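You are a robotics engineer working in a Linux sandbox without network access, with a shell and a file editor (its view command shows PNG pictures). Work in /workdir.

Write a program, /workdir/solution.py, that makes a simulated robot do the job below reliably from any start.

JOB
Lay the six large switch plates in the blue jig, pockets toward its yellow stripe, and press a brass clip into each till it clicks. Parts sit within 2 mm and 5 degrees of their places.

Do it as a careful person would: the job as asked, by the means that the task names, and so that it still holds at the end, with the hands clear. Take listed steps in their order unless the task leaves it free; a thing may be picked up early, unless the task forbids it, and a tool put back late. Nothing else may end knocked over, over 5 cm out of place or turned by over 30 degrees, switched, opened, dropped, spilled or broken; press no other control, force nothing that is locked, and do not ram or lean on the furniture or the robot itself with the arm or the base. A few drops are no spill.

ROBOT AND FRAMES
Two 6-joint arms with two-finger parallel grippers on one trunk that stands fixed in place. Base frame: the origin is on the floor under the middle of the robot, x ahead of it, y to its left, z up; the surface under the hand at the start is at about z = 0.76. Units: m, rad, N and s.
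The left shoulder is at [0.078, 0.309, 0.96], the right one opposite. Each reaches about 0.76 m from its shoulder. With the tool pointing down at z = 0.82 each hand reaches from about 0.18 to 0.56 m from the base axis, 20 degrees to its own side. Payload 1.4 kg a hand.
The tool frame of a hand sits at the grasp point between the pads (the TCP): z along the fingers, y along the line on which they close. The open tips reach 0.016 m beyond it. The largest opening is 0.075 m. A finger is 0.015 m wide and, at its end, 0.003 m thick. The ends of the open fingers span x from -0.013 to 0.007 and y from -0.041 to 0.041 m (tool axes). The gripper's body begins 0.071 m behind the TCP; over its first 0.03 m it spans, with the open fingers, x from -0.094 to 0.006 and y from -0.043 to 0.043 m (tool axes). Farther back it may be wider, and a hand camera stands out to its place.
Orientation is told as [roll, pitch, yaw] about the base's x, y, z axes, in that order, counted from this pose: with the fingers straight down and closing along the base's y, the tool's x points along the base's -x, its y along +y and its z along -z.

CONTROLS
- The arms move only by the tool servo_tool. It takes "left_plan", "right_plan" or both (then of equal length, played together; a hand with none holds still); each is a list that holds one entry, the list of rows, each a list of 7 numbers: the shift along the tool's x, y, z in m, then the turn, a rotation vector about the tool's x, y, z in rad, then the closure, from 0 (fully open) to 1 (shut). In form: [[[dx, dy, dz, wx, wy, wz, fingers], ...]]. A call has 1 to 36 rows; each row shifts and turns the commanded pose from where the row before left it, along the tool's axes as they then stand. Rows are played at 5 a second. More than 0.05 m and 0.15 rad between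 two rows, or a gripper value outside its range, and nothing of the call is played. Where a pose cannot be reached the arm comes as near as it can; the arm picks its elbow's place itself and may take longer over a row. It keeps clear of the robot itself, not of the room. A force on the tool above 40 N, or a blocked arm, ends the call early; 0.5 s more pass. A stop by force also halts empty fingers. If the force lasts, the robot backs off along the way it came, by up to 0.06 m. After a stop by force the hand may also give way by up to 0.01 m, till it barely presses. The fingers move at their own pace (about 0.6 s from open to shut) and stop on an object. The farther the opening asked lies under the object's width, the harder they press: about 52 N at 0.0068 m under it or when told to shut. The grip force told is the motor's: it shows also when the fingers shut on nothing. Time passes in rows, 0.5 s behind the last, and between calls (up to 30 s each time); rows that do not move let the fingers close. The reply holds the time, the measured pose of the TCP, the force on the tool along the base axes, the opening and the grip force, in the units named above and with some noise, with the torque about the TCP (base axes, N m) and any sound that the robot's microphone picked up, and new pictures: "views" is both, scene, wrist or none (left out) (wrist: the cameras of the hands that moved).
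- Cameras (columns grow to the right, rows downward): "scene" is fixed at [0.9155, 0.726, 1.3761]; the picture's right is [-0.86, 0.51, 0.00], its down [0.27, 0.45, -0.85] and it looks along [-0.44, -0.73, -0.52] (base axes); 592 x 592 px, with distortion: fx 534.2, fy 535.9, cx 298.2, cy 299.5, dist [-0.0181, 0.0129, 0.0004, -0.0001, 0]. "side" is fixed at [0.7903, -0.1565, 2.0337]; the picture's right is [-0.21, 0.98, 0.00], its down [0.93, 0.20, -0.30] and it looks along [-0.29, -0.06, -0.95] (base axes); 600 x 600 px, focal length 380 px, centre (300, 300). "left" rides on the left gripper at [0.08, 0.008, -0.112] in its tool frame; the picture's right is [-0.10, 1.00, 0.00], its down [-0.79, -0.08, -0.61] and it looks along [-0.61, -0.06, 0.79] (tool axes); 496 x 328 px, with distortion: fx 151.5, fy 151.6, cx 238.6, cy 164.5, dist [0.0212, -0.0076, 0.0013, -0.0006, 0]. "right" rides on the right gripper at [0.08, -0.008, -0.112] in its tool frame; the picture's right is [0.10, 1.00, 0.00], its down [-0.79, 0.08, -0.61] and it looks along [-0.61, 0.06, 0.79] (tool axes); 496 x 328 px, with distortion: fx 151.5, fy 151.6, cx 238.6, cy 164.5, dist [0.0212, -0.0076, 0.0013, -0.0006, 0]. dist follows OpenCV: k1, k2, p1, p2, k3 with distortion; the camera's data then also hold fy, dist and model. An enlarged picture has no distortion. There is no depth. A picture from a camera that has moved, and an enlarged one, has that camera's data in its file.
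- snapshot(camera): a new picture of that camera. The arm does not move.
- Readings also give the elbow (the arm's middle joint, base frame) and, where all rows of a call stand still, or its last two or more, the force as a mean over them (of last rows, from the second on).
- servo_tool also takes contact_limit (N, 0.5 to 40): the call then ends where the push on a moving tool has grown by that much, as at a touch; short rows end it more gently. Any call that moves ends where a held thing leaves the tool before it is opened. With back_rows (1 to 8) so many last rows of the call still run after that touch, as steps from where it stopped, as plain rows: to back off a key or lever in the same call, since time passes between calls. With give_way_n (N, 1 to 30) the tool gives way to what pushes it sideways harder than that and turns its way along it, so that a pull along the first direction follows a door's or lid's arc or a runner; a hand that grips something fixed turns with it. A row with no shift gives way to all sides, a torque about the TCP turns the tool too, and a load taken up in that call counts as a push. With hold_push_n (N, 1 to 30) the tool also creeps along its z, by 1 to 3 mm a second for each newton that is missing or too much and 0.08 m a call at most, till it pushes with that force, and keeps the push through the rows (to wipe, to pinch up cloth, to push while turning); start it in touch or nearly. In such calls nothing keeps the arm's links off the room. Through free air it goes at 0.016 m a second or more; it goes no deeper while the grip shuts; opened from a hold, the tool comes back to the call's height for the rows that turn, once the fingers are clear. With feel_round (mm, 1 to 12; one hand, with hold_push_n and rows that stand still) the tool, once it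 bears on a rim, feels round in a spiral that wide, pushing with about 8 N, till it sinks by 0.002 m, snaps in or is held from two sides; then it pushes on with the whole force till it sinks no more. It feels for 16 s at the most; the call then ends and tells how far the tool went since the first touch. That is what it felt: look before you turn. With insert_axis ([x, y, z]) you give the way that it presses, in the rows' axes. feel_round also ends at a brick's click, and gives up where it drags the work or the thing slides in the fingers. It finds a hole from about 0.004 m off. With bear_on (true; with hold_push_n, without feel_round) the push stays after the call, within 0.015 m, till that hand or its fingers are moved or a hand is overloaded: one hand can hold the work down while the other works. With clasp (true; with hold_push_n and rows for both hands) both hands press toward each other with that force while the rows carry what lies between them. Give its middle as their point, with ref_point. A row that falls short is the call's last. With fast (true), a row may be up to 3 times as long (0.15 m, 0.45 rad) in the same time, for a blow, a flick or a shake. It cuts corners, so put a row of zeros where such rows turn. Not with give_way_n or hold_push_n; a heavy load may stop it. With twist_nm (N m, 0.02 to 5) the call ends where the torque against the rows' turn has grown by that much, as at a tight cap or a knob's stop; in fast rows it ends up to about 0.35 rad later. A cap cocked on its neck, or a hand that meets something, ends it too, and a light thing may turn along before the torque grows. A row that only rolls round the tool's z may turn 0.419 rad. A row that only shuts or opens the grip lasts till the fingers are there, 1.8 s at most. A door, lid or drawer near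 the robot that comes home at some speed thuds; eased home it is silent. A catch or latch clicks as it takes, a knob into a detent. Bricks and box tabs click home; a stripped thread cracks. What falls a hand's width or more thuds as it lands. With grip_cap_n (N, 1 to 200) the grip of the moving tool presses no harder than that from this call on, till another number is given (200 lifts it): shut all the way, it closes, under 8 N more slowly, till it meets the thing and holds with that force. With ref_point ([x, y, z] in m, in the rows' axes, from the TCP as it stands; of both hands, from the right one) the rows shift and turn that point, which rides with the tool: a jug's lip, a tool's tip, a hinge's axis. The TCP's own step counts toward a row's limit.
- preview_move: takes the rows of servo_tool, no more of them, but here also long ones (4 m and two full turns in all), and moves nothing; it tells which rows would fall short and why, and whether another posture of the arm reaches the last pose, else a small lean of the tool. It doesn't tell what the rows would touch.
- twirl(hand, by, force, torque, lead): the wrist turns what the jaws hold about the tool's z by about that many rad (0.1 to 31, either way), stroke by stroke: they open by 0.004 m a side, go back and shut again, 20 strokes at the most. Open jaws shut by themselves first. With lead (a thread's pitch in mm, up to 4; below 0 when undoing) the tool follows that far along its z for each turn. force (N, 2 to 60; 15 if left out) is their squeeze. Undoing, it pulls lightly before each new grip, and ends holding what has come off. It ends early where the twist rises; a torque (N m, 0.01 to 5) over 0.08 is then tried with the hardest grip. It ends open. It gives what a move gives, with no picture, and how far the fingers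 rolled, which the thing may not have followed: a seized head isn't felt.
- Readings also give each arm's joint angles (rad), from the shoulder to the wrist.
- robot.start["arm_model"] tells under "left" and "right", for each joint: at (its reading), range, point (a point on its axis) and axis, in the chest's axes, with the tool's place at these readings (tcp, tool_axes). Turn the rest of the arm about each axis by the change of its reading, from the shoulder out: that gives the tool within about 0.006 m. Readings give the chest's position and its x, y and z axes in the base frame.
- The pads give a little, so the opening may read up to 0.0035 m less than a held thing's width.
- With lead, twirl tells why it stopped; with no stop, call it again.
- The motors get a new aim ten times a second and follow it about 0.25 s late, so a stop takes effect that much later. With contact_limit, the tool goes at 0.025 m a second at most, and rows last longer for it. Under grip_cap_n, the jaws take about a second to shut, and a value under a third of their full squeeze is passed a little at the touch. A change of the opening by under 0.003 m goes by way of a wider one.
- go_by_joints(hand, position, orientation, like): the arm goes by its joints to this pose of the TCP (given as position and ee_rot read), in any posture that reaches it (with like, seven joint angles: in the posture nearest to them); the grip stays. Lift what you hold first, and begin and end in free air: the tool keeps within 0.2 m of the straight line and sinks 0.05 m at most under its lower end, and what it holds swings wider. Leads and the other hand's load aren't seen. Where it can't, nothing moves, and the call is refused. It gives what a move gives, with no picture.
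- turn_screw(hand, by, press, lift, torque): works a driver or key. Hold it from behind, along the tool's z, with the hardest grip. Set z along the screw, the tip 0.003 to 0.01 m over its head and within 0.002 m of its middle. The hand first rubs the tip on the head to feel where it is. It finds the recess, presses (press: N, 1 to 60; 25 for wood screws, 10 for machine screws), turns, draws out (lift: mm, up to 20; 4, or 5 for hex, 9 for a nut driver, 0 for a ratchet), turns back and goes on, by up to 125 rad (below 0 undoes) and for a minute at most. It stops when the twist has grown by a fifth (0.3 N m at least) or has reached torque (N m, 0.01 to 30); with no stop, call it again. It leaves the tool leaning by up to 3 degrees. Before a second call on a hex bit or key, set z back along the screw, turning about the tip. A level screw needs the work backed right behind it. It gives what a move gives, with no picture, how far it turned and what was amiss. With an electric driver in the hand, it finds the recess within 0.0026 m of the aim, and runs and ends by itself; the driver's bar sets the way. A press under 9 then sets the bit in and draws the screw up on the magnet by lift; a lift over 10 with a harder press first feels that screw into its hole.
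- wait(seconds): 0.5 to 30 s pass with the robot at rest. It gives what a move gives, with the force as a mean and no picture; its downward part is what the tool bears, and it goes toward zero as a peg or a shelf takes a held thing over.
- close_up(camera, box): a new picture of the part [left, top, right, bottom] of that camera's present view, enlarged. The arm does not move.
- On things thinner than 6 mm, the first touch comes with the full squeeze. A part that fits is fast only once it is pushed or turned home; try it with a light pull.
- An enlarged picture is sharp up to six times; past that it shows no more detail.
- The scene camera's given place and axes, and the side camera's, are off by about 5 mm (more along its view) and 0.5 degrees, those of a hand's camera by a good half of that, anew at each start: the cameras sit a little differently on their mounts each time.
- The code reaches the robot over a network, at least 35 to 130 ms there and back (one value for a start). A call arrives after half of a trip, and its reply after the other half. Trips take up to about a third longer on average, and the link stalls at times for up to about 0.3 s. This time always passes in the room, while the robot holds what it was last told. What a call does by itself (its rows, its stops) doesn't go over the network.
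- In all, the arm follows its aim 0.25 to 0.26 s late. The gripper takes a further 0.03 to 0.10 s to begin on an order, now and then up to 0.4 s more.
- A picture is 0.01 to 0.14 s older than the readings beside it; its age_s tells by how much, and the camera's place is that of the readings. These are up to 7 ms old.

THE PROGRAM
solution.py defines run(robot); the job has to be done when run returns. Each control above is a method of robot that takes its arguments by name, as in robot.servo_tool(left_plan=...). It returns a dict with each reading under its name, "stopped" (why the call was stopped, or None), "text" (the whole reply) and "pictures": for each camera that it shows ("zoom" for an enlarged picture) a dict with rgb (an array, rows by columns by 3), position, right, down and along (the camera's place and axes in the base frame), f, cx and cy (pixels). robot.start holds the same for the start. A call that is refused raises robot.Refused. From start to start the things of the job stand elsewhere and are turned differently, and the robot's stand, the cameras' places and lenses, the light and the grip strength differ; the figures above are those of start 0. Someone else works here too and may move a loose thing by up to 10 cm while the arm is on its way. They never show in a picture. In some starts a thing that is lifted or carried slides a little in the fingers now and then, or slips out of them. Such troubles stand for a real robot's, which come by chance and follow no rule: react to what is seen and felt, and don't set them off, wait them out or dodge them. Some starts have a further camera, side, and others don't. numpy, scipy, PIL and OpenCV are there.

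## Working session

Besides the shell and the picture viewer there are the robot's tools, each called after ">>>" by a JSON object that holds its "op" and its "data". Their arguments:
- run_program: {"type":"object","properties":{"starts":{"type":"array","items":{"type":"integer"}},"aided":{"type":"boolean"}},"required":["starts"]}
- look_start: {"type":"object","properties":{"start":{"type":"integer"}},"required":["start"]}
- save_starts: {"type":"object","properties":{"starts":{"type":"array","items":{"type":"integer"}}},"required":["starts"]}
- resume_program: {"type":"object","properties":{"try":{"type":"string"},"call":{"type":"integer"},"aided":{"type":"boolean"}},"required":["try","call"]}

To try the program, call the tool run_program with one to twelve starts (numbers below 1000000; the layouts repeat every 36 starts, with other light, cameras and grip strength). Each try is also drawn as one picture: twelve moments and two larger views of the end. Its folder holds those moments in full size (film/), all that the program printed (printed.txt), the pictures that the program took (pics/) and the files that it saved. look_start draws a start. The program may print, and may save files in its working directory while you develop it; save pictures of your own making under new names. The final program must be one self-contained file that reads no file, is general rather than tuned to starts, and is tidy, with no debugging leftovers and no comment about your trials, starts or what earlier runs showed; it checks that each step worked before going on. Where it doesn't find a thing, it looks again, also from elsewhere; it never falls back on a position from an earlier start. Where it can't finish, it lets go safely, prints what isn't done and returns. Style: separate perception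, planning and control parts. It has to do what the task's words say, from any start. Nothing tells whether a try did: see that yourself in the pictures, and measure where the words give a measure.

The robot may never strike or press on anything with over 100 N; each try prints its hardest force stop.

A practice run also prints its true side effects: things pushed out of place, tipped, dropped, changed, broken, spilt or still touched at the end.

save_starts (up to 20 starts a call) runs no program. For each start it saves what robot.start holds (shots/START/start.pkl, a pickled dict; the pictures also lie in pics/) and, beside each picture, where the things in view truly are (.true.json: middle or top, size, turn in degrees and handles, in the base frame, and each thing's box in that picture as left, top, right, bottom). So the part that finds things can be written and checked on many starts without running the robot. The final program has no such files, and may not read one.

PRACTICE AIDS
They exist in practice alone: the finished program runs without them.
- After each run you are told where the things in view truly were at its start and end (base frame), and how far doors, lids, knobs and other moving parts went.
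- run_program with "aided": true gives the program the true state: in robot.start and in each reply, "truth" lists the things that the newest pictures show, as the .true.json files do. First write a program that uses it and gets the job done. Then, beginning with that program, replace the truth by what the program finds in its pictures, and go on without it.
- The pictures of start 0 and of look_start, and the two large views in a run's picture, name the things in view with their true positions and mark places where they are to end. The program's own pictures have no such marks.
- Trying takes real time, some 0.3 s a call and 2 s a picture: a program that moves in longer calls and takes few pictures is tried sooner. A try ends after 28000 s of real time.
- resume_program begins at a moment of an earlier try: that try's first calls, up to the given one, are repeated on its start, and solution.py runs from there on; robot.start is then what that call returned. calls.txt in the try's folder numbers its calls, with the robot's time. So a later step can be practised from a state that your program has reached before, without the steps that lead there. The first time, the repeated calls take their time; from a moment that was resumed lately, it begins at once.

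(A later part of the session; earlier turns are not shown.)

>>> {"op": "run_program", "data": {"starts": [0], "aided": true}}

```text
start 0: the program ran to its end; ended at 11 s after 12 calls; force stops 0; side effects: none; picture: runs/004_start0/film.png
truly, at the start (base frame, m): large switch plate middle [0.63, -0.176, 0.765], turned -3.0 degrees; large switch plate middle [0.437, -0.311, 0.765], turned 5.0 degrees; large switch plate middle [0.511, -0.189, 0.765], turned -87.0 degrees; large switch plate middle [0.585, -0.394, 0.765], turned 96.0 degrees; large switch plate middle [0.559, -0.107, 0.765], turned 76.0 degrees; large switch plate middle [0.443, -0.455, 0.765], turned -105.0 degrees; brass contact clip middle [0.491, 0.225, 0.766], turned 48.0 degrees; brass contact clip middle [0.495, 0.111, 0.766], turned 72.0 degrees; brass contact clip middle [0.543, 0.326, 0.766], turned -159.0 degrees; brass contact clip middle [0.442, 0.099, 0.766], turned -62.0 degrees; brass contact clip middle [0.637, 0.171, 0.766], turned 134.0 degrees; brass contact clip middle [0.606, 0.032, 0.766], turned 159.0 degrees; contact clip middle [0.51, -0.008, 0.765], turned 129.0 degrees; contact clip middle [0.527, -0.01, 0.765], turned 106.0 degrees; contact clip middle [0.516, 0.004, 0.765], turned 108.0 degrees; contact clip middle [0.536, -0.002, 0.765], turned 109.0 degrees
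truly, at the end (base frame, m): large switch plate middle [0.63, -0.176, 0.765], turned -3.0 degrees; large switch plate middle [0.437, -0.311, 0.765], turned 5.0 degrees; large switch plate middle [0.511, -0.189, 0.765], turned -87.0 degrees; large switch plate middle [0.585, -0.394, 0.765], turned 96.0 degrees; large switch plate middle [0.559, -0.107, 0.765], turned 76.0 degrees; large switch plate middle [0.443, -0.455, 0.765], turned -105.0 degrees; brass contact clip middle [0.491, 0.225, 0.766], turned 48.0 degrees; brass contact clip middle [0.495, 0.111, 0.766], turned 72.0 degrees; brass contact clip middle [0.543, 0.326, 0.766], turned -159.0 degrees; brass contact clip middle [0.442, 0.099, 0.766], turned -62.0 degrees; brass contact clip middle [0.637, 0.171, 0.766], turned 134.0 degrees; brass contact clip middle [0.606, 0.032, 0.766], turned 159.0 degrees; assembled switch plate middle [0.624, -0.308, 0.762], turned 84.0 degrees; assembled switch plate middle [0.63, -0.27, 0.762], turned 85.0 degrees; assembled switch plate middle [0.641, -0.31, 0.762], turned 85.0 degrees; contact clip middle [0.738, 0.261, 0.762], turned -104.0 degrees
0.004, -0.002, 0.002]
left_force: [-0.3, 0.3, -0.1]
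left_mean force: [-0.1, -0.03, 0.21]
left_torque: [-0.02, -0.01, 0.03]
left_opening: 0.0749
left_gripper_force: 0.1
left_joint angles: [-0.475, 0.11, 0.0, 1.557, 1.471, 1.573, -0.473]
left_elbow: [0.1024, 0.3226, 1.2222]
right_position: [0.438, -0.3112, 0.8051]
right_ee_rot: [0.0, -0.009, 0.079]
right_force: [-2.3, -0.3, 1.6]
right_mean force: [-3.23, 0.04, 0.75]
right_torque: [0.02, 0.01, -0.03]
right_opening: 0.0446
right_gripper_force: 0.2
right_joint angles: [-0.019, 0.719, 0.0, 1.555, 0.857, 1.569, -0.098]
right_elbow: [0.2532, -0.2998, 1.1606]
right joints allow a turn about the tool's z of: [2.269, -1.92]
chest position: [0.0, -0.0001, 0.96]
chest axes: [[1.0, 0.0, 0.0], [0.0, 1.0, 0.0], [0.0, 0.0, 1.0]]
cmd [0.543 0.326 0.8  ] [0, 0, 0.087]
t: 7.9
left_position: [0.5465, 0.3279, 0.8039]
left_ee_rot: [-0.005, -0.023, 0.082]
left_force: [-1.7, 0.2, 0.0]
left_mean force: [-3.11, -0.23, 0.19]
left_torque: [0.0, -0.04, -0.04]
left_opening: 0.03
left_gripper_force: 0.1
left_joint angles: [-0.061, 1.295, 0.0, 0.464, 1.36, 1.566, 0.021]
left_elbow: [0.3326, 0.3163, 1.0311]
right_position: [0.4382, -0.3111, 0.8051]
right_ee_rot: [0.0, -0.01, 0.079]
right_force: [-2.7, 0.5, 0.2]
right_mean force: [-1.54, 0.03, 0.56]
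right_torque: [0.03, -0.01, 0.0]
right_opening: 0.0446
right_gripper_force: 0.1
right_joint angles: [-0.019, 0.721, 0.0, 1.555, 0.857, 1.569, -0.098]
right_elbow: [0.2525, -0.3032, 1.158]
left joints allow a turn about the tool's z of: [2.094, -2.094]
chest position: [0.0, -0.0001, 0.96]
chest axes: [[1.0, 0.0, 0.0], [0.0, 1.0, 0.0], [0.0, 0.0, 1.0]]
cmd [0.543 0.326 0.8  ] [0, 0, 1.2]
t: 10.6
left_position: [0.5379, 0.3228, 0.7916]
left_ee_rot: [0.021, 0.016, 1.191]
left_force: [3.3, -0.2, -0.7]
left_mean force: [3.62, 0.48, -0.56]
left_torque: [0.01, 0.05, -0.01]
left_opening: 0.03
left_gripper_force: 0.1
left_joint angles: [-0.129, 1.112, 0.0, 0.883, 1.173, 1.567, 1.059]
left_elbow: [0.3119, 0.3331, 1.0776]
right_position: [0.4382, -0.3111, 0.805]
right_ee_rot: [0.0, -0.01, 0.079]
right_force: [-1.6, 0.0, 0.2]
right_mean force: [-2.24, 0.35, 0.37]
right_torque: [0.02, 0.0, 0.0]
right_opening: 0.0446
right_gripper_force: 0.0
right_joint angles: [-0.019, 0.721, 0.0, 1.553, 0.857, 1.569, -0.098]
right_elbow: [0.2525, -0.3032, 1.158]
left joints allow a turn about the tool's z of: [3.142, -0.873]
chest position: [0.0, -0.0001, 0.96]
chest axes: [[1.0, 0.0, 0.0], [0.0, 1.0, 0.0], [0.0, 0.0, 1.0]]
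```

```bash
cd /workdir; ls runs/004_start0 runs/004_start0/*/; cat runs/004_start0/calls.txt; grep -v "^{'name\|left_\|chest" runs/004_start0/printed.txt | head -60
```

```text
runs/004_start0:
calls.txt
film
film.png
pics
printed.txt
solution.py

runs/004_start0/film/:
00_0s.png
01_0s.png
02_5s.png
03_5s.png
04_5s.png
05_5s.png
06_11s.png
07_11s.png
08_11s.png
09_11s.png
10_11s.png
11_11s.png

runs/004_start0/pics/:
000_left.json
000_left.png
000_right.json
000_right.png
000_scene.json
000_scene.png
000_side.json
000_side.png
001_zoom.json
001_zoom.png
002_zoom.json
002_zoom.png
003_right.json
003_right.png
004_zoom.json
004_zoom.png
005_zoom.json
005_zoom.png
006_right.json
006_right.png
008_zoom.json
008_zoom.png
009_left.json
009_left.png
010_zoom.json
010_zoom.png
011_left.json
011_left.png
013_zoom.json
013_zoom.png
014_zoom.json
014_zoom.png
1 0.1 s close_up
2 0.2 s close_up
3 2.5 s servo_tool
4 2.5 s close_up
5 2.6 s close_up
6 5.0 s servo_tool
7 5.1 s close_up
8 7.9 s servo_tool
9 8.0 s close_up
10 10.6 s servo_tool
11 10.7 s close_up
12 10.8 s close_up
['Refused', 'start']
{'position': array([0.9155, 0.726 , 1.3761]), 'right': array([-0.8577,  0.5142,  0.    ]), 'down': array([ 0.2696,  0.4497, -0.8515]), 'along': array([-0.4378, -0.7303, -0.5244]), 'f': 2634.1, 'cx': 129.2, 'cy': 204.9, 'age_s': 0.029, 'rgb': (592, 592, 3)}
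4.93 times; it has an f, cx and cy of its own
{'position': array([ 0.7903, -0.1565,  2.0337]), 'right': array([-0.2138,  0.9769,  0.    ]), 'down': array([ 0.9317,  0.2039, -0.3007]), 'along': array([-0.2937, -0.0643, -0.9537]), 'f': 2277.2, 'cx': -60.0, 'cy': 258.0, 'age_s': 0.037, 'rgb': (600, 600, 3)}
6.00 times; it has an f, cx and cy of its own
cmd [ 0.39 -0.05  0.82] [0, 0, 0]
t: 2.5
right_position: [0.3872, -0.0519, 0.8236]
right_ee_rot: [0.01, 0.005, 0.003]
right_force: [-3.1, -1.2, 0.5]
right_mean force: [-3.37, -1.95, -0.05]
right_torque: [-0.02, 0.02, 0.0]
right_opening: 0.0752
right_gripper_force: 0.1
right_joint angles: [0.585, 0.792, 0.0, 1.349, 1.0, 1.559, 0.581]
right_elbow: [0.2318, -0.1844, 1.1448]
right joints allow a turn about the tool's z of: [1.396, -2.793]
{'position': array([ 0.3078, -0.062 ,  0.9353]), 'right': array([-0.1003,  0.9949,  0.0108]), 'down': array([0.79  , 0.073 , 0.6087]), 'along': array([ 0.6049,  0.0696, -0.7932]), 'f': 247.7, 'cx': 245.4, 'cy': 169.7, 'age_s': 0.021, 'rgb': (324, 496, 3)}
{'position': array([ 0.3078, -0.0619,  0.9354]), 'right': array([-0.1003,  0.9949,  0.0107]), 'down': array([0.79  , 0.073 , 0.6087]), 'along': array([ 0.6049,  0.0696, -0.7932]), 'f': 492.3, 'cx': 243.3, 'cy': 176.8, 'age_s': 0.034, 'rgb': (324, 496, 3)}
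cmd [ 0.437 -0.311  0.8  ] [0, 0, 0.087]
t: 5.0
right_position: [0.438, -0.3112, 0.8051]
right_ee_rot: [0.0, -0.009, 0.079]
right_force: [-2.3, -0.3, 1.6]
right_mean force: [-3.23, 0.04, 0.75]
right_torque: [0.02, 0.01, -0.03]
right_opening: 0.0446
right_gripper_force: 0.2
right_joint angles: [-0.019, 0.719, 0.0, 1.555, 0.857, 1.569, -0.098]
right_elbow: [0.2532, -0.2998, 1.1606]
right joints allow a turn about the tool's z of: [2.269, -1.92]
cmd [0.543 0.326 0.8  ] [0, 0, 0.087]
t: 7.9
right_position: [0.4382, -0.3111, 0.8051]
right_ee_rot: [0.0, -0.01, 0.079]
right_force: [-2.7, 0.5, 0.2]
right_mean force: [-1.54, 0.03, 0.56]
right_torque: [0.03, -0.01, 0.0]
right_opening: 0.0446
right_gripper_force: 0.1
right_joint angles: [-0.019, 0.721, 0.0, 1.555, 0.857, 1.569, -0.098]
right_elbow: [0.2525, -0.3032, 1.158]
left joints allow a turn about the tool's z of: [2.094, -2.094]
cmd [0.543 0.326 0.8  ] [0, 0, 1.2]
t: 10.6
right_position: [0.4382, -0.3111, 0.805]
right_ee_rot: [0.0, -0.01, 0.079]
right_force: [-1.6, 0.0, 0.2]
right_mean force: [-2.24, 0.35, 0.37]
right_torque: [0.02, 0.0, 0.0]
right_opening: 0.0446
right_gripper_force: 0.0
right_joint angles: [-0.019, 0.721, 0.0, 1.553, 0.857, 1.569, -0.098]
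right_elbow: [0.2525, -0.3032, 1.158]
left joints allow a turn about the tool's z of: [3.142, -0.873]
```

View /workdir/runs/004_start0/film.png

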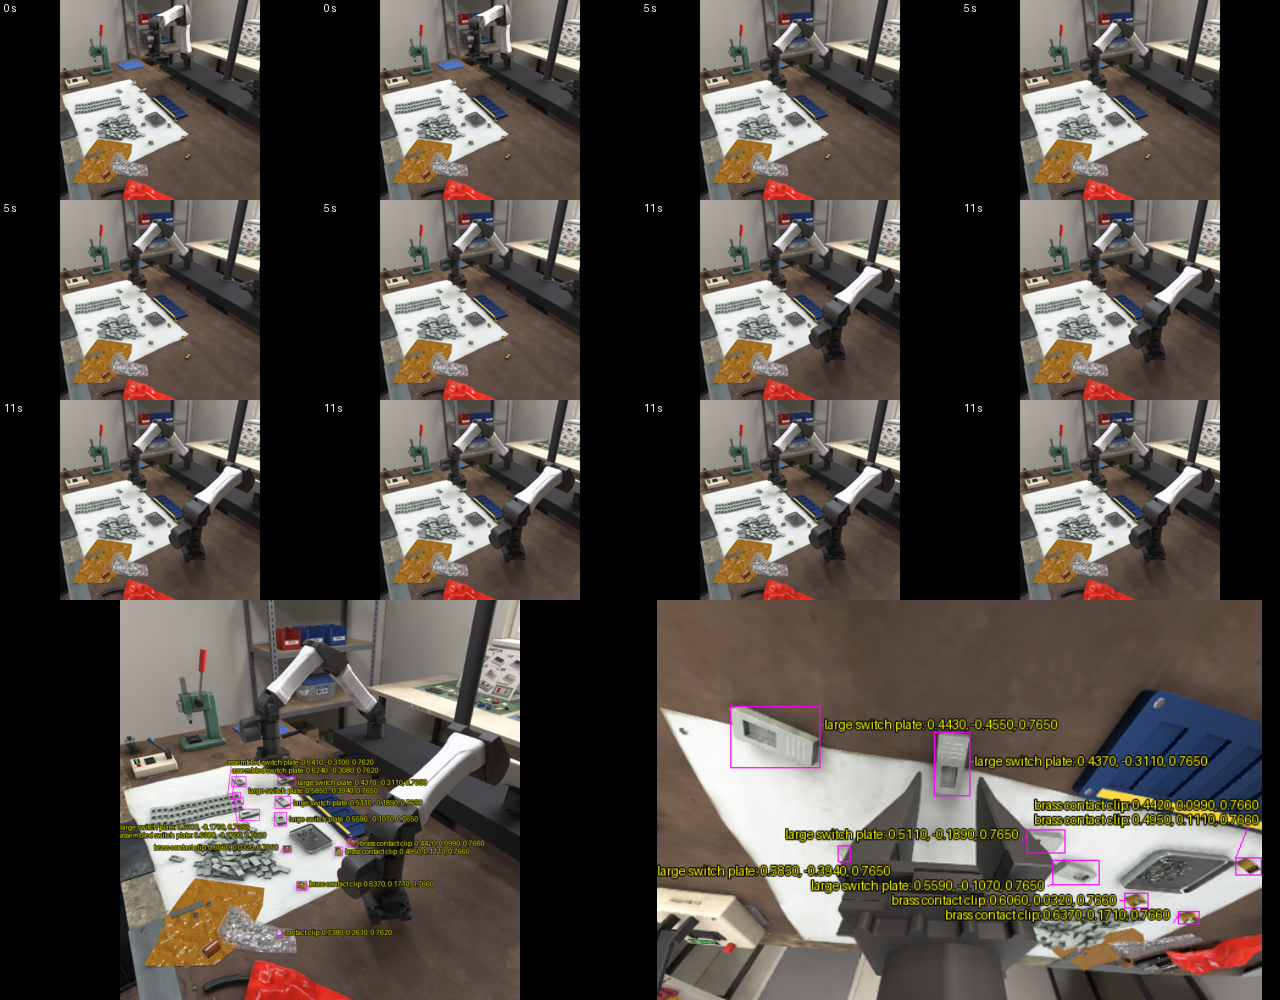

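```bash
cd /workdir; cat > mont.py <<'EOF'
import sys,cv2,numpy as np
def mont(files,out,cols=3,scale=1.0,label=True):
    ims=[cv2.imread(f) if isinstance(f,str) else f for f in files]
    ims=[cv2.resize(i,None,fx=scale,fy=scale,interpolation=cv2.INTER_CUBIC if scale>1 else cv2.INTER_AREA) for i in ims]
    H=max(i.shape[0] for i in ims);W=max(i.shape[1] for i in ims)
    rows=(len(ims)+cols-1)//cols
    M=np.zeros((rows*H,cols*W,3),np.uint8)
    for k,i in enumerate(ims):
        r,c=divmod(k,cols); M[r*H:r*H+i.shape[0],c*W:c*W+i.shape[1]]=i
        if label and isinstance(files[k],str): cv2.putText(M,files[k].split('/')[-1][:-4],(c*W+3,r*H+14),0,0.45,(0,255,0),1)
    cv2.imwrite(out,M)
if __name__=='__main__':
    mont(sys.argv[3:],'/workdir/pics/m.png',int(sys.argv[1]),float(sys.argv[2]))
EOF
cd runs/004_start0/pics; python3 /workdir/mont.py 3 1.2 003_right.png 004_zoom.png 005_zoom.png 006_right.png 008_zoom.png 009_left.png 010_zoom.png 011_left.png 013_zoom.png; cp /workdir/pics/m.png /workdir/pics/m1.png;  python3 /workdir/mont.py 3 1 001_zoom.png 002_zoom.png 014_zoom.png
```

```text
(no output)
```

View /workdir/pics/m1.png

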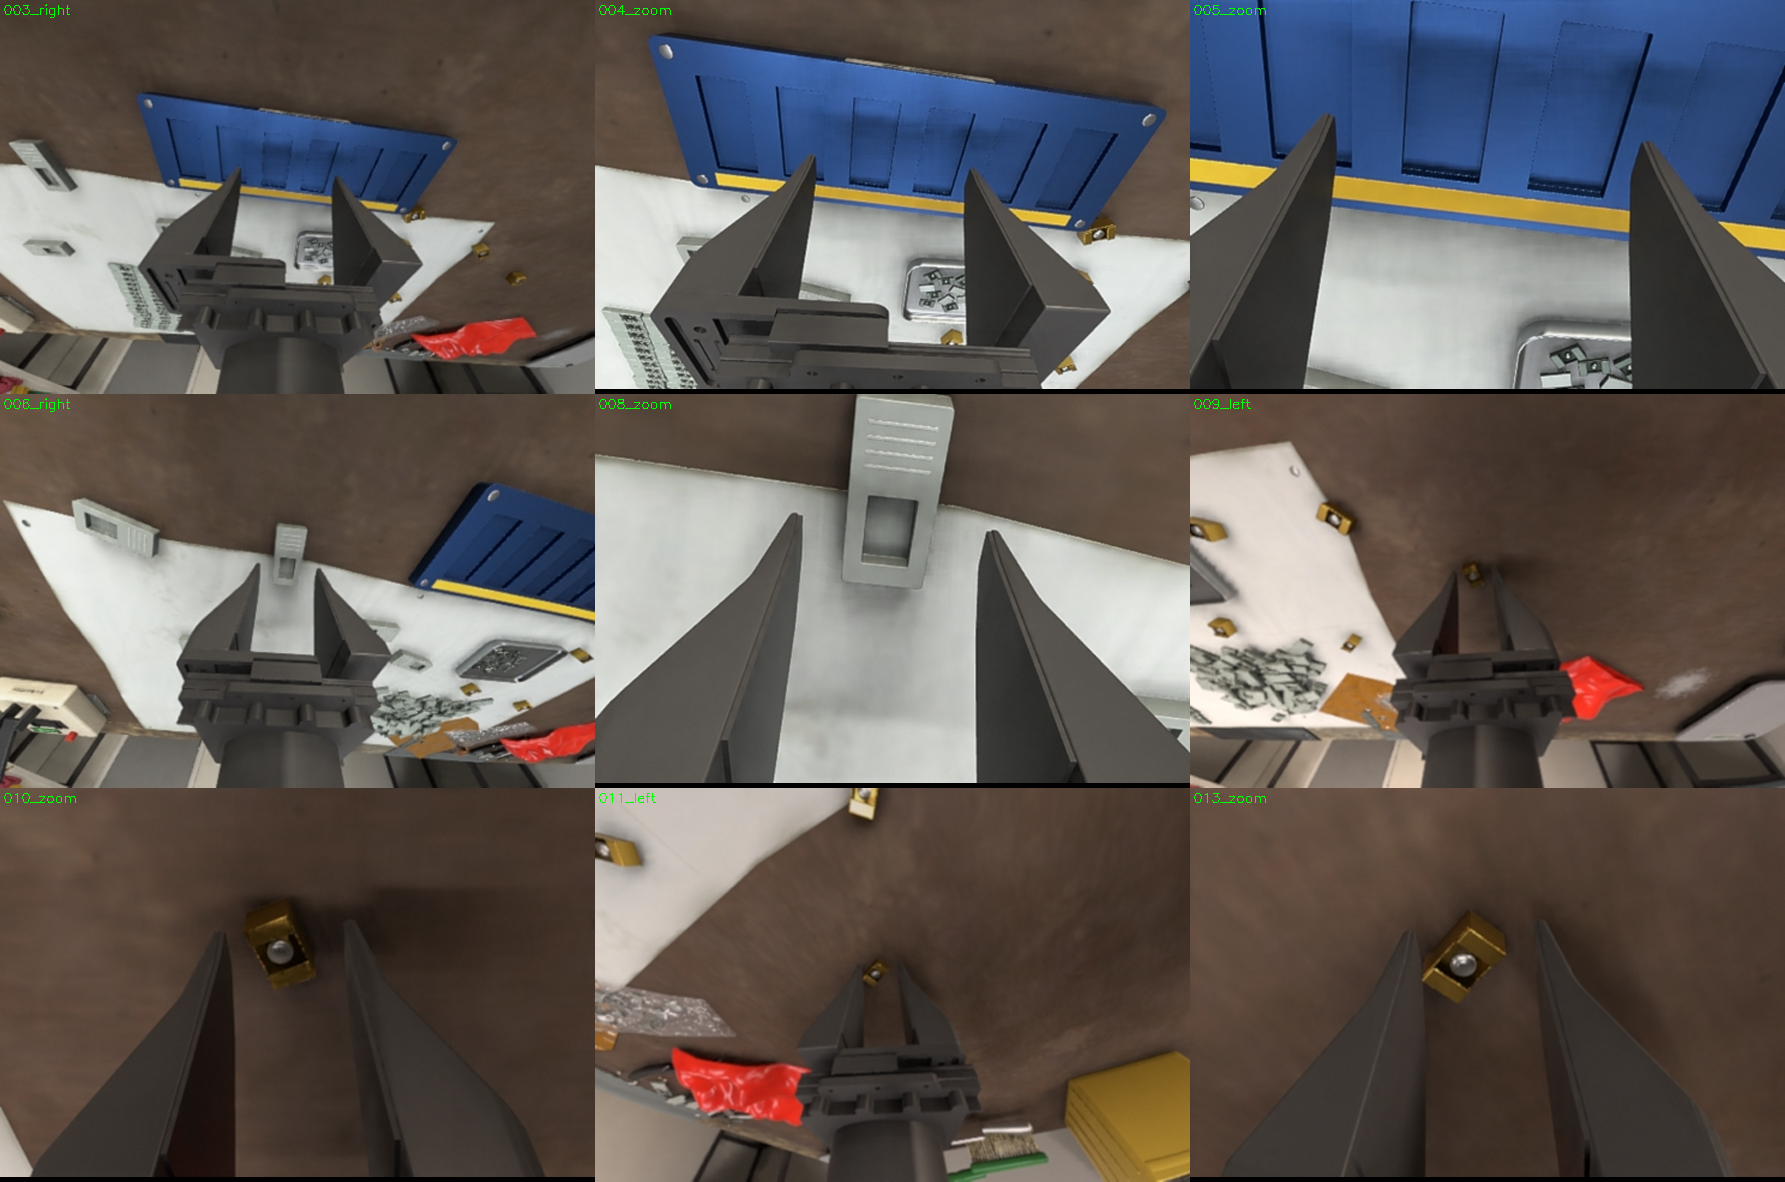

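View /workdir/pics/m.png

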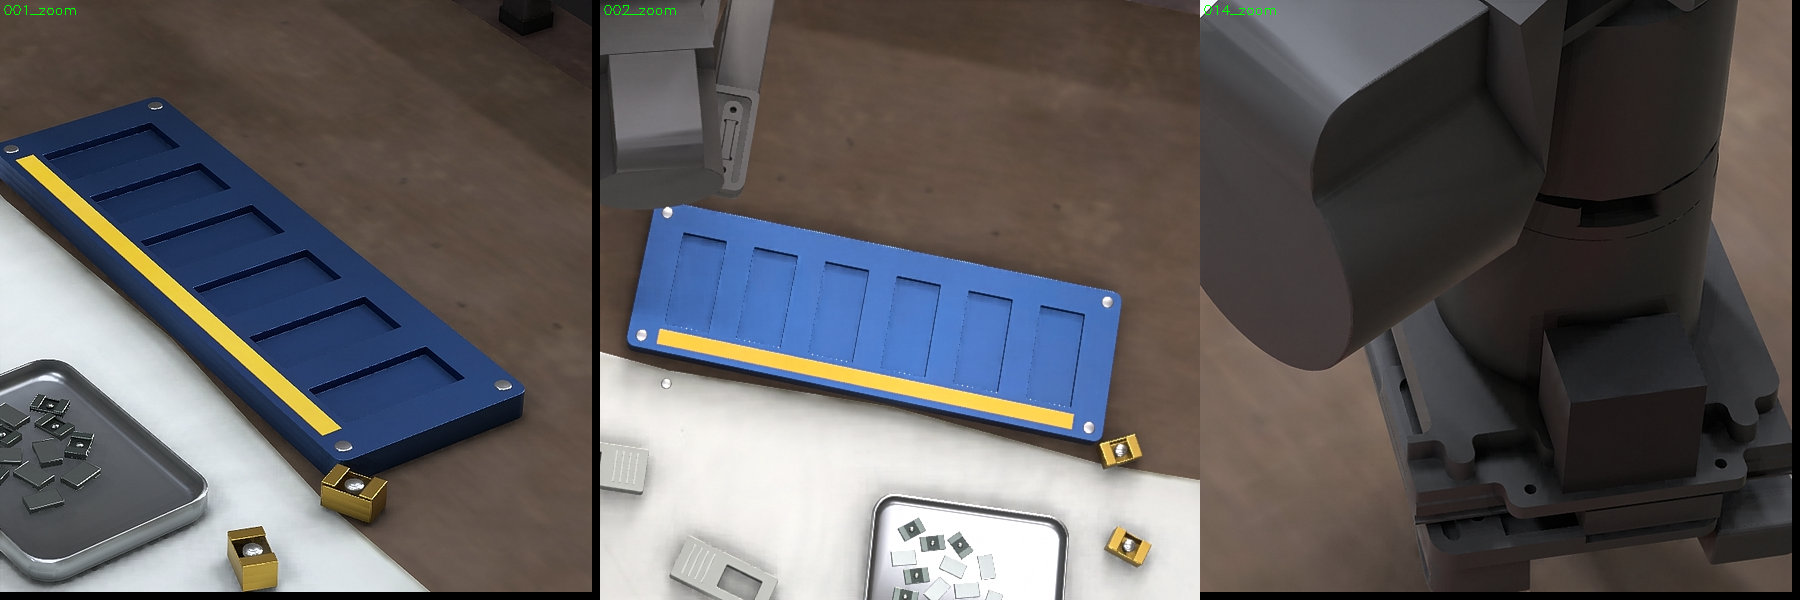

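```bash
cd /workdir; cat > kin0.py <<'EOF'
import pickle,numpy as np,json,glob
from scipy.spatial.transform import Rotation as Rot
np.set_printoptions(precision=4,suppress=True,linewidth=160)
def at_config(m,q):
    R=np.eye(3);t=np.zeros(3);pts=[];axs=[]
    for a,p,ax,qq in zip(m['at'],m['point'],m['axis'],q):
        p=np.array(p);ax=np.array(ax,float)
        pts.append(R@p+t);axs.append(R@ax)
        if np.linalg.norm(ax)<.5: continue
        Rj=Rot.from_rotvec(ax/np.linalg.norm(ax)*(qq-a)).as_matrix()
        t=R@(p-Rj@p)+t;R=R@Rj
    return np.array(pts),np.array(axs),R@np.array(m['tcp'])+t,R@np.array(m['tool_axes']).T
if __name__=='__main__':
  for s in (0,5):
    d=pickle.load(open(f'shots/{s}/start.pkl','rb'))
    for h in ('left','right'):
        m=d['arm_model'][h]
        pts,axs,tcp,R=at_config(m,[0,0,0,np.pi/2,np.pi/2,np.pi/2,0])
        print(h);print(np.hstack([pts,axs]));print(tcp);print(R)
EOF
python3 kin0.py; python3 - <<'EOF'
import json,glob,numpy as np
for name,sy in (('large switch plate',-0.3),('brass contact clip',0.3)):
    out=[]
    for s in range(36):
        th={}
        for f in glob.glob(f'/workdir/shots/{s}/pics/*.true.json'):
            for t in json.load(open(f))['things']:
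                if t['name']==name: th[tuple(t['centre'])]=t
        for t in th.values():
            c=t['centre']; r=min(np.hypot(c[0]-0.06,c[1]-y) for y in (-.3,.3))
            out.append((r,s,c[0],c[1],t['yaw']))
    out.sort(reverse=True)
    print(name,np.histogram([o[0] for o in out],np.arange(0.15,0.72,0.05)))
    for o in out[:14]: print(np.round(o,3))
EOF
```

```text
left
[[ 0.06    0.3    -0.0409  0.      0.     -1.    ]
 [ 0.08    0.2999  0.      0.0001  1.      0.    ]
 [ 0.08    0.2999  0.      0.      0.      0.    ]
 [ 0.08    0.3     0.264   0.0001  1.      0.    ]
 [ 0.325   0.2999  0.3241  0.0001  1.      0.    ]
 [ 0.3645  0.3     0.25    1.     -0.0001  0.0001]
 [ 0.325   0.3     0.2148 -0.     -0.0001  1.    ]]
[0.2809 0.3    0.0837]
[[-1.      0.0001  0.    ]
 [ 0.0001  1.      0.0001]
 [-0.      0.0001 -1.    ]]
right
[[ 0.06   -0.3    -0.0409  0.      0.      1.    ]
 [ 0.08   -0.2999  0.      0.0001  0.9999  0.    ]
 [ 0.08   -0.2999  0.      0.      0.      0.    ]
 [ 0.08   -0.3     0.264   0.0001  0.9999  0.    ]
 [ 0.325  -0.2999  0.324   0.0001  0.9999 -0.    ]
 [ 0.3645 -0.3     0.25   -1.      0.     -0.    ]
 [ 0.325  -0.3     0.2147  0.     -0.     -1.    ]]
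[ 0.281  -0.3     0.0837]
[[-1.      0.0001  0.    ]
 [ 0.0001  1.     -0.    ]
 [-0.     -0.     -1.    ]]
left
[[ 0.06    0.3    -0.0409  0.      0.     -1.    ]
 [ 0.08    0.2999  0.     -0.      1.      0.    ]
 [ 0.08    0.2999  0.      0.      0.      0.    ]
 [ 0.08    0.3     0.264  -0.      1.     -0.    ]
 [ 0.325   0.3     0.324  -0.      1.     -0.    ]
 [ 0.3645  0.3     0.25    1.      0.     -0.0001]
 [ 0.325   0.3001  0.2147  0.0002 -0.      1.    ]]
[0.281  0.3001 0.0837]
[[-1.     -0.     -0.0002]
 [-0.0001  1.      0.    ]
 [ 0.0001  0.0001 -1.    ]]
right
[[ 0.06   -0.3    -0.0409  0.      0.      1.    ]
 [ 0.0799 -0.3     0.     -0.      1.      0.    ]
 [ 0.0799 -0.3     0.      0.      0.      0.    ]
 [ 0.08   -0.3     0.264  -0.      1.      0.    ]
 [ 0.325  -0.3     0.3241 -0.      1.      0.    ]
 [ 0.3645 -0.3     0.2501 -1.      0.     -0.0002]
 [ 0.325  -0.3     0.2148  0.0002  0.     -1.    ]]
[ 0.2811 -0.3     0.0837]
[[-1.      0.      0.0002]
 [ 0.      1.      0.    ]
 [-0.0002  0.     -1.    ]]
large switch plate (array([ 0,  0,  0,  0, 32, 34, 58, 54, 28,  9,  1]), array([0.15, 0.2 , 0.25, 0.3 , 0.35, 0.4 , 0.45, 0.5 , 0.55, 0.6 , 0.65,
       0.7 ]))
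[  0.668  35.      0.717  -0.418 148.   ]
[  0.637   9.      0.695  -0.251 163.   ]
[ 0.634 13.     0.691 -0.361 52.   ]
[ 0.633 30.     0.686 -0.393 35.   ]
[  0.629   3.      0.688  -0.34  -51.   ]
[  0.627  22.      0.663  -0.471 -83.   ]
[ 6.25e-01  1.30e+01  6.43e-01 -7.60e-02  1.60e+02]
[  0.606  16.      0.665  -0.341 128.   ]
[ 0.604 34.     0.662 -0.351 24.   ]
[   0.602   14.       0.616   -0.53  -117.   ]
[  0.598   4.      0.656  -0.247 -97.   ]
[   0.592    7.       0.61    -0.52  -119.   ]
[ 0.59  25.     0.626 -0.467  6.   ]
[ 0.588 12.     0.648 -0.288  6.   ]
brass contact clip (array([ 0,  3,  9,  9, 17, 41, 58, 39, 31,  8,  1]), array([0.15, 0.2 , 0.25, 0.3 , 0.35, 0.4 , 0.45, 0.5 , 0.55, 0.6 , 0.65,
       0.7 ]))
[  0.683   2.      0.714   0.104 -10.   ]
[   0.618    2.       0.664    0.167 -122.   ]
[ 0.618 12.     0.677  0.269  5.   ]
[ 0.613 29.     0.667  0.384 14.   ]
[  0.612  31.      0.657   0.435 -40.   ]
[6.11e-01 8.00e+00 6.15e-01 4.50e-02 1.18e+02]
[ 6.10e-01  2.30e+01  5.95e-01 -6.00e-03  4.20e+01]
[6.08e-01 0.00e+00 6.06e-01 3.20e-02 1.59e+02]
[6.07e-01 3.20e+01 6.08e-01 4.00e-02 1.59e+02]
[  0.6    33.      0.61    0.061 -38.   ]
[  0.598  13.      0.657   0.265 142.   ]
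[ 5.97e-01  3.10e+01  6.02e-01 -4.90e-02  9.30e+01]
[  0.591   0.      0.637   0.171 134.   ]
[ 0.586 18.     0.64   0.214 11.   ]
```

```bash
cd /workdir; mkdir -p dev; cat > dev/base.py <<'EOF'
import numpy as np, cv2, pickle, time
from scipy.spatial.transform import Rotation as Rot
np.set_printoptions(precision=4,suppress=True,linewidth=170)
R0=np.diag([-1.,1,-1])
def toolR(rpy): return Rot.from_euler('xyz',rpy).as_matrix()@R0
def rotm(w): return cv2.Rodrigues(np.asarray(w,float))[0]
def rotv(R): return Rot.from_matrix(R).as_rotvec()
def Rx(a): c,s=np.cos(a),np.sin(a); return np.array([[1,0,0],[0,c,-s],[0,s,c]])
def Ry(a): c,s=np.cos(a),np.sin(a); return np.array([[c,0,s],[0,1,0],[-s,0,c]])
def Rz(a): c,s=np.cos(a),np.sin(a); return np.array([[c,-s,0],[s,c,0],[0,0,1]])
# canonical joints: base yaw, shoulder, elbow, wrist pitch, wrist roll(x), spin(z); zero = upper arm up, tool down
def fk(q,side):
    p=np.array([0.06,0.3*side,0.96]);R=Rz(q[0]);p=p+R@[0.02,0,0]
    R=R@Ry(q[1]);p=p+R@[0,0,0.264]
    R=R@Ry(q[2]);p=p+R@[0.245,0,0.06]
    R=R@Ry(q[3]);p=p+R@[0,0,-0.074]
    R=R@Rx(q[4])@Rz(q[5]);p=p+R@[-0.044,0,-0.1663]
    return p,R@R0
def ik(p,R,side):
    B=R@R0; w=p-B@[-0.044,0,-0.1663]-[0.06,0.3*side,0.96]
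    q0=np.arctan2(w[1],w[0]); M=Rz(-q0)@B
    pitch=np.arctan2(M[0,2],M[2,2]); q4=-np.arcsin(M[1,2]); q5=np.arctan2(M[1,0],M[1,1])
    r=np.hypot(w[0],w[1])-0.02+0.074*np.sin(pitch); z=w[2]+0.074*np.cos(pitch)
    a,b=0.264,np.hypot(0.245,0.06); c=(r*r+z*z-a*a-b*b)/(2*a*b)
    if c>1: return None
    e=np.arccos(c); q1=np.arctan2(r,z)-np.arctan2(b*np.sin(e),a+b*np.cos(e)); q2=e-np.arctan2(0.245,0.06)
    return np.array([q0,q1,q2,pitch-q1-q2,q4,q5])
def canon(j,side):
    return np.array([-side*j[0],j[1],j[3]-np.pi/2,j[4]-np.pi/2,side*(j[5]-np.pi/2),side*j[6]])
SIDE={'left':1,'right':-1}
class Rig:
    def __init__(s,robot):
        s.r=robot; st=robot.start; s.last=st; s.log=[]
        s.cmd={h:(np.array(st[h+'_position']),toolR(st[h+'_ee_rot'])) for h in SIDE}; s.g={h:0. for h in SIDE}
    def pose(s,h): return np.array(s.last[h+'_position']),toolR(s.last[h+'_ee_rot'])
    def path(s,h,poses,g=None,hold=0,tag='',**kw):
        if g is not None: s.g[h]=g
        p0,Ra=s.cmd[h]; rows=[]
        for p,Rb in poses:
            rows.append([*(Ra.T@(p-p0)),*rotv(Ra.T@Rb),s.g[h]]); p0,Ra=p,Rb
        rows+=[[0,0,0,0,0,0,s.g[h]]]*hold
        kw[h+'_plan']=[[[float(x) for x in r] for r in rows]]
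        r=s.r.servo_tool(**kw); s.cmd[h]=(p0,Ra); s.last=r
        s.log.append(dict(tag=tag,h=h,cmd=s.cmd[h],r={k:v for k,v in r.items() if k not in('pictures',)}))
        return r
    def move(s,h,p,Rb,g=None,step=0.035,**kw):
        p0,Ra=s.cmd[h]; p=np.array(p,float); w=rotv(Ra.T@Rb)
        n=max(int(np.ceil(max(np.linalg.norm(p-p0)/step,np.linalg.norm(w)/0.14))),1)
        return s.path(h,[(p0+(p-p0)*(i+1)/n,Ra@rotm(w*(i+1)/n)) for i in range(n)],g,**kw)
    def zoom(s,cam,box,tag=''):
        r=s.r.close_up(camera=cam,box=[float(b) for b in box]); z=r['pictures']['zoom']
        s.log.append(dict(tag=tag,cam=cam,pic=z,r={k:v for k,v in s.last.items() if k!='pictures'})); return z
    def snap(s,cam,tag=''):
        r=s.r.snapshot(camera=cam); z=r['pictures'][cam]
        s.log.append(dict(tag=tag,cam=cam,pic=z,r={k:v for k,v in s.last.items() if k!='pictures'})); return z
    def save(s): pickle.dump(s.log,open('log.pkl','wb'))
def proj(c,p):
    d=np.array(p)-c['position']; z=d@c['along']
    return np.stack([c['cx']+c['f']*(d@c['right'])/z, c['cy']+c['f']*(d@c['down'])/z],-1)
EOF
cat > dev/e1.py <<'EOF'
def run(robot):
    g=Rig(robot); h='right'; sd=-1
    print(robot.preview_move(right_plan=[[[0,0,0.01,0,0,0,0],[-0.5,0,0,0,0,0,0]]])['text'])
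    p=np.array([0.39,-0.05,0.83]); R=toolR([0,0,0]); t0=time.time()
    g.move(h,p,R,tag='go')
    for i in range(4): g.path(h,[],hold=1,tag='still')
    q=ik(p,R,sd)
    for j in range(6):
        st=[0.002,0.002,0.002,0.004,0.004,0.004][j]
        for d in [1]*12+[-1]*22+[1]*10:
            q=q.copy(); q[j]+=d*st
            g.path(h,[fk(q,sd)],tag=f'j{j}')
    for i in range(3): g.path(h,[],hold=10,tag='still')
    print(time.time()-t0)
    print(g.last['text'])
    g.save()
EOF
cat dev/base.py dev/e1.py > solution.py; python3 -c "
exec(open('dev/base.py').read())
import pickle
d=pickle.load(open('shots/0/start.pkl','rb'))
for h in SIDE:
    q=canon(d[h+'_joint angles'],SIDE[h]); print(q, fk(q,SIDE[h])[0], d[h+'_position'], ik(np.array(d[h+'_position']),toolR(d[h+'_ee_rot']),SIDE[h]))
"
```

```text
[ 0.475   0.11   -0.0138 -0.0978  0.0022 -0.473 ] [0.2817 0.437  1.0183] [0.2819, 0.4371, 1.0186] [ 0.4751  0.1093 -0.0146 -0.0983  0.0027 -0.4711]
[ 0.281   0.229   0.0102 -0.2548  0.0108 -0.281 ] [ 0.3382 -0.2051  0.9766] [0.3382, -0.2049, 0.9767] [ 0.281   0.2287  0.01   -0.2547  0.012  -0.281 ]
```

>>> {"op": "run_program", "data": {"starts": [0,1]}}

```text
start 0: the program ran to its end; ended at 225 s after 273 calls; force stops 0; side effects: none; picture: runs/005_start0/film.png
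truly, at the start (base frame, m): large switch plate middle [0.63, -0.176, 0.765], turned -3.0 degrees; large switch plate middle [0.437, -0.311, 0.765], turned 5.0 degrees; large switch plate middle [0.511, -0.189, 0.765], turned -87.0 degrees; large switch plate middle [0.585, -0.394, 0.765], turned 96.0 degrees; large switch plate middle [0.559, -0.107, 0.765], turned 76.0 degrees; large switch plate middle [0.443, -0.455, 0.765], turned -105.0 degrees; brass contact clip middle [0.491, 0.225, 0.766], turned 48.0 degrees; brass contact clip middle [0.495, 0.111, 0.766], turned 72.0 degrees; brass contact clip middle [0.543, 0.326, 0.766], turned -159.0 degrees; brass contact clip middle [0.442, 0.099, 0.766], turned -62.0 degrees; brass contact clip middle [0.637, 0.171, 0.766], turned 134.0 degrees; brass contact clip middle [0.606, 0.032, 0.766], turned 159.0 degrees; contact clip middle [0.51, -0.008, 0.765], turned 129.0 degrees; contact clip middle [0.527, -0.01, 0.765], turned 106.0 degrees; contact clip middle [0.516, 0.004, 0.765], turned 108.0 degrees; contact clip middle [0.536, -0.002, 0.765], turned 109.0 degrees
truly, at the end (base frame, m): large switch plate middle [0.63, -0.176, 0.765], turned -3.0 degrees; large switch plate middle [0.437, -0.311, 0.765], turned 5.0 degrees; large switch plate middle [0.511, -0.189, 0.765], turned -87.0 degrees; large switch plate middle [0.585, -0.394, 0.765], turned 96.0 degrees; large switch plate middle [0.559, -0.107, 0.765], turned 76.0 degrees; large switch plate middle [0.443, -0.455, 0.765], turned -105.0 degrees; brass contact clip middle [0.491, 0.225, 0.766], turned 48.0 degrees; brass contact clip middle [0.495, 0.111, 0.766], turned 72.0 degrees; brass contact clip middle [0.543, 0.326, 0.766], turned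 -159.0 degrees; brass contact clip middle [0.442, 0.099, 0.766], turned -62.0 degrees; brass contact clip middle [0.637, 0.171, 0.766], turned 134.0 degrees; brass contact clip middle [0.606, 0.032, 0.766], turned 159.0 degrees; contact clip middle [0.51, -0.008, 0.765], turned 129.0 degrees; contact clip middle [0.516, 0.004, 0.765], turned 108.0 degrees; contact clip middle [0.527, -0.01, 0.765], turned 106.0 degrees; contact clip middle [0.513, 0.02, 0.765], turned -134.0 degrees
right hand would fall short: row 2 (row 2: joint 4 at its end (1 is at the shoulder); short by 0.381 m and 0.0 rad; no clear posture reaches the last pose from here)
254.09399461746216
t: 225.2
left_position: [0.282, 0.4371, 1.0186]
left_ee_rot: [0.004, -0.002, 0.004]
left_force: [-1.1, 0.1, 0.3]
left_mean force: [-0.23, 0.05, -0.19]
left_torque: [0.02, -0.01, 0.03]
left_opening: 0.0749
left_gripper_force: 0.0
left_joint angles: [-0.475, 0.11, 0.0, 1.557, 1.473, 1.573, -0.471]
left_elbow: [0.1024, 0.3226, 1.2222]
right_position: [0.3913, -0.0509, 0.8308]
right_ee_rot: [-0.007, -0.007, -0.009]
right_force: [-0.8, 0.0, 0.6]
right_mean force: [0.3, 0.01, -0.03]
right_torque: [-0.04, 0.02, -0.02]
right_opening: 0.0752
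right_gripper_force: 0.2
right_joint angles: [0.588, 0.796, 0.0, 1.311, 1.033, 1.58, 0.599]
right_elbow: [0.2327, -0.1837, 1.142]
right joints allow a turn about the tool's z of: [1.396, -2.793]
chest position: [0.0, -0.0001, 0.96]
chest axes: [[1.0, 0.0, 0.0], [0.0, 1.0, 0.0], [0.0, 0.0, 1.0]]

start 1: the program ran to its end; ended at 230 s after 273 calls; force stops 0; side effects: none; picture: runs/005_start1/film.png
truly, at the start (base frame, m): large switch plate middle [0.564, 0.0, 0.765], turned -105.0 degrees; large switch plate middle [0.436, -0.094, 0.765], turned 1.0 degrees; large switch plate middle [0.639, -0.324, 0.765], turned 147.0 degrees; large switch plate middle [0.534, -0.085, 0.765], turned 149.0 degrees; large switch plate middle [0.507, -0.19, 0.765], turned -89.0 degrees; large switch plate middle [0.584, -0.235, 0.765], turned -118.0 degrees; brass contact clip middle [0.377, 0.316, 0.766], turned -6.0 degrees; brass contact clip middle [0.401, 0.466, 0.766], turned 52.0 degrees; brass contact clip middle [0.634, 0.326, 0.766], turned 124.0 degrees; brass contact clip middle [0.569, 0.275, 0.766], turned -71.0 degrees; brass contact clip middle [0.505, 0.391, 0.766], turned -124.0 degrees; brass contact clip middle [0.505, 0.438, 0.766], turned 31.0 degrees; microfibre cloth middle [0.308, -0.688, 0.763]; press lever middle [0.566, -0.621, 1.047], turned to -0.0 degrees (shut 0.0, open 95.0); press ram middle [0.63, -0.664, 0.96], slid to -0.0 (shut 0.0, open 0.062)
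truly, at the end (base frame, m): large switch plate middle [0.564, 0.0, 0.765], turned -105.0 degrees; large switch plate middle [0.436, -0.094, 0.765], turned 1.0 degrees; large switch plate middle [0.639, -0.324, 0.765], turned 147.0 degrees; large switch plate middle [0.534, -0.085, 0.765], turned 149.0 degrees; large switch plate middle [0.507, -0.19, 0.765], turned -89.0 degrees; large switch plate middle [0.584, -0.235, 0.765], turned -118.0 degrees; brass contact clip middle [0.377, 0.316, 0.766], turned -6.0 degrees; brass contact clip middle [0.401, 0.466, 0.766], turned 52.0 degrees; brass contact clip middle [0.634, 0.326, 0.766], turned 124.0 degrees; brass contact clip middle [0.569, 0.275, 0.766], turned -71.0 degrees; brass contact clip middle [0.505, 0.391, 0.766], turned -124.0 degrees; brass contact clip middle [0.505, 0.438, 0.766], turned 31.0 degrees; contact clip middle [0.51, 0.142, 0.765], turned 129.0 degrees; contact clip middle [0.527, 0.14, 0.765], turned 106.0 degrees; contact clip middle [0.515, 0.154, 0.765], turned 108.0 degrees; contact clip middle [0.536, 0.149, 0.765], turned 109.0 degrees
truly, parts that move: press lever turns from 0 (shut) to 95 (open) degrees: -0 at the start, -0 to -0 on the way, -0 at the end; press ram slides from 0 (shut) to 62 (open) mm: -0 at the start, -0 to -0 on the way, -0 at the end
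right hand would fall short: row 2 (row 2: joint 4 at its end (1 is at the shoulder); short by 0.346 m and 0.0 rad; no clear posture reaches the last pose from here)
253.3636236190796
t: 229.7
left_position: [0.2171, 0.5067, 1.0039]
left_ee_rot: [0.019, 0.005, 0.002]
left_force: [0.3, 0.3, -0.8]
left_mean force: [-0.01, -0.09, -0.15]
left_torque: [0.0, -0.01, 0.02]
left_opening: 0.075
left_gripper_force: 0.0
left_joint angles: [-0.789, 0.056, 0.0, 1.674, 1.403, 1.588, -0.787]
left_elbow: [0.0848, 0.3266, 1.2229]
right_position: [0.39, -0.0501, 0.8305]
right_ee_rot: [-0.003, -0.002, -0.007]
right_force: [0.9, 0.0, -0.2]
right_mean force: [0.48, 0.45, -0.02]
right_torque: [0.01, -0.01, -0.03]
right_opening: 0.075
right_gripper_force: 0.2
right_joint angles: [0.59, 0.796, 0.0, 1.312, 1.033, 1.574, 0.597]
right_elbow: [0.2342, -0.184, 1.1435]
right joints allow a turn about the tool's z of: [1.396, -2.793]
chest position: [0.0001, 0.0, 0.9601]
chest axes: [[1.0, 0.0, 0.0], [0.0, 1.0, 0.0], [0.0, 0.0, 1.0]]
```

```bash
ls /workdir/runs /workdir/runs/*start1
```

```text
/workdir/runs:
002_start1
004_start0
005_start0
005_start1

/workdir/runs/002_start1:
pics

/workdir/runs/005_start1:
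calls.txt
film
film.png
log.pkl
pics
printed.txt
solution.py
```

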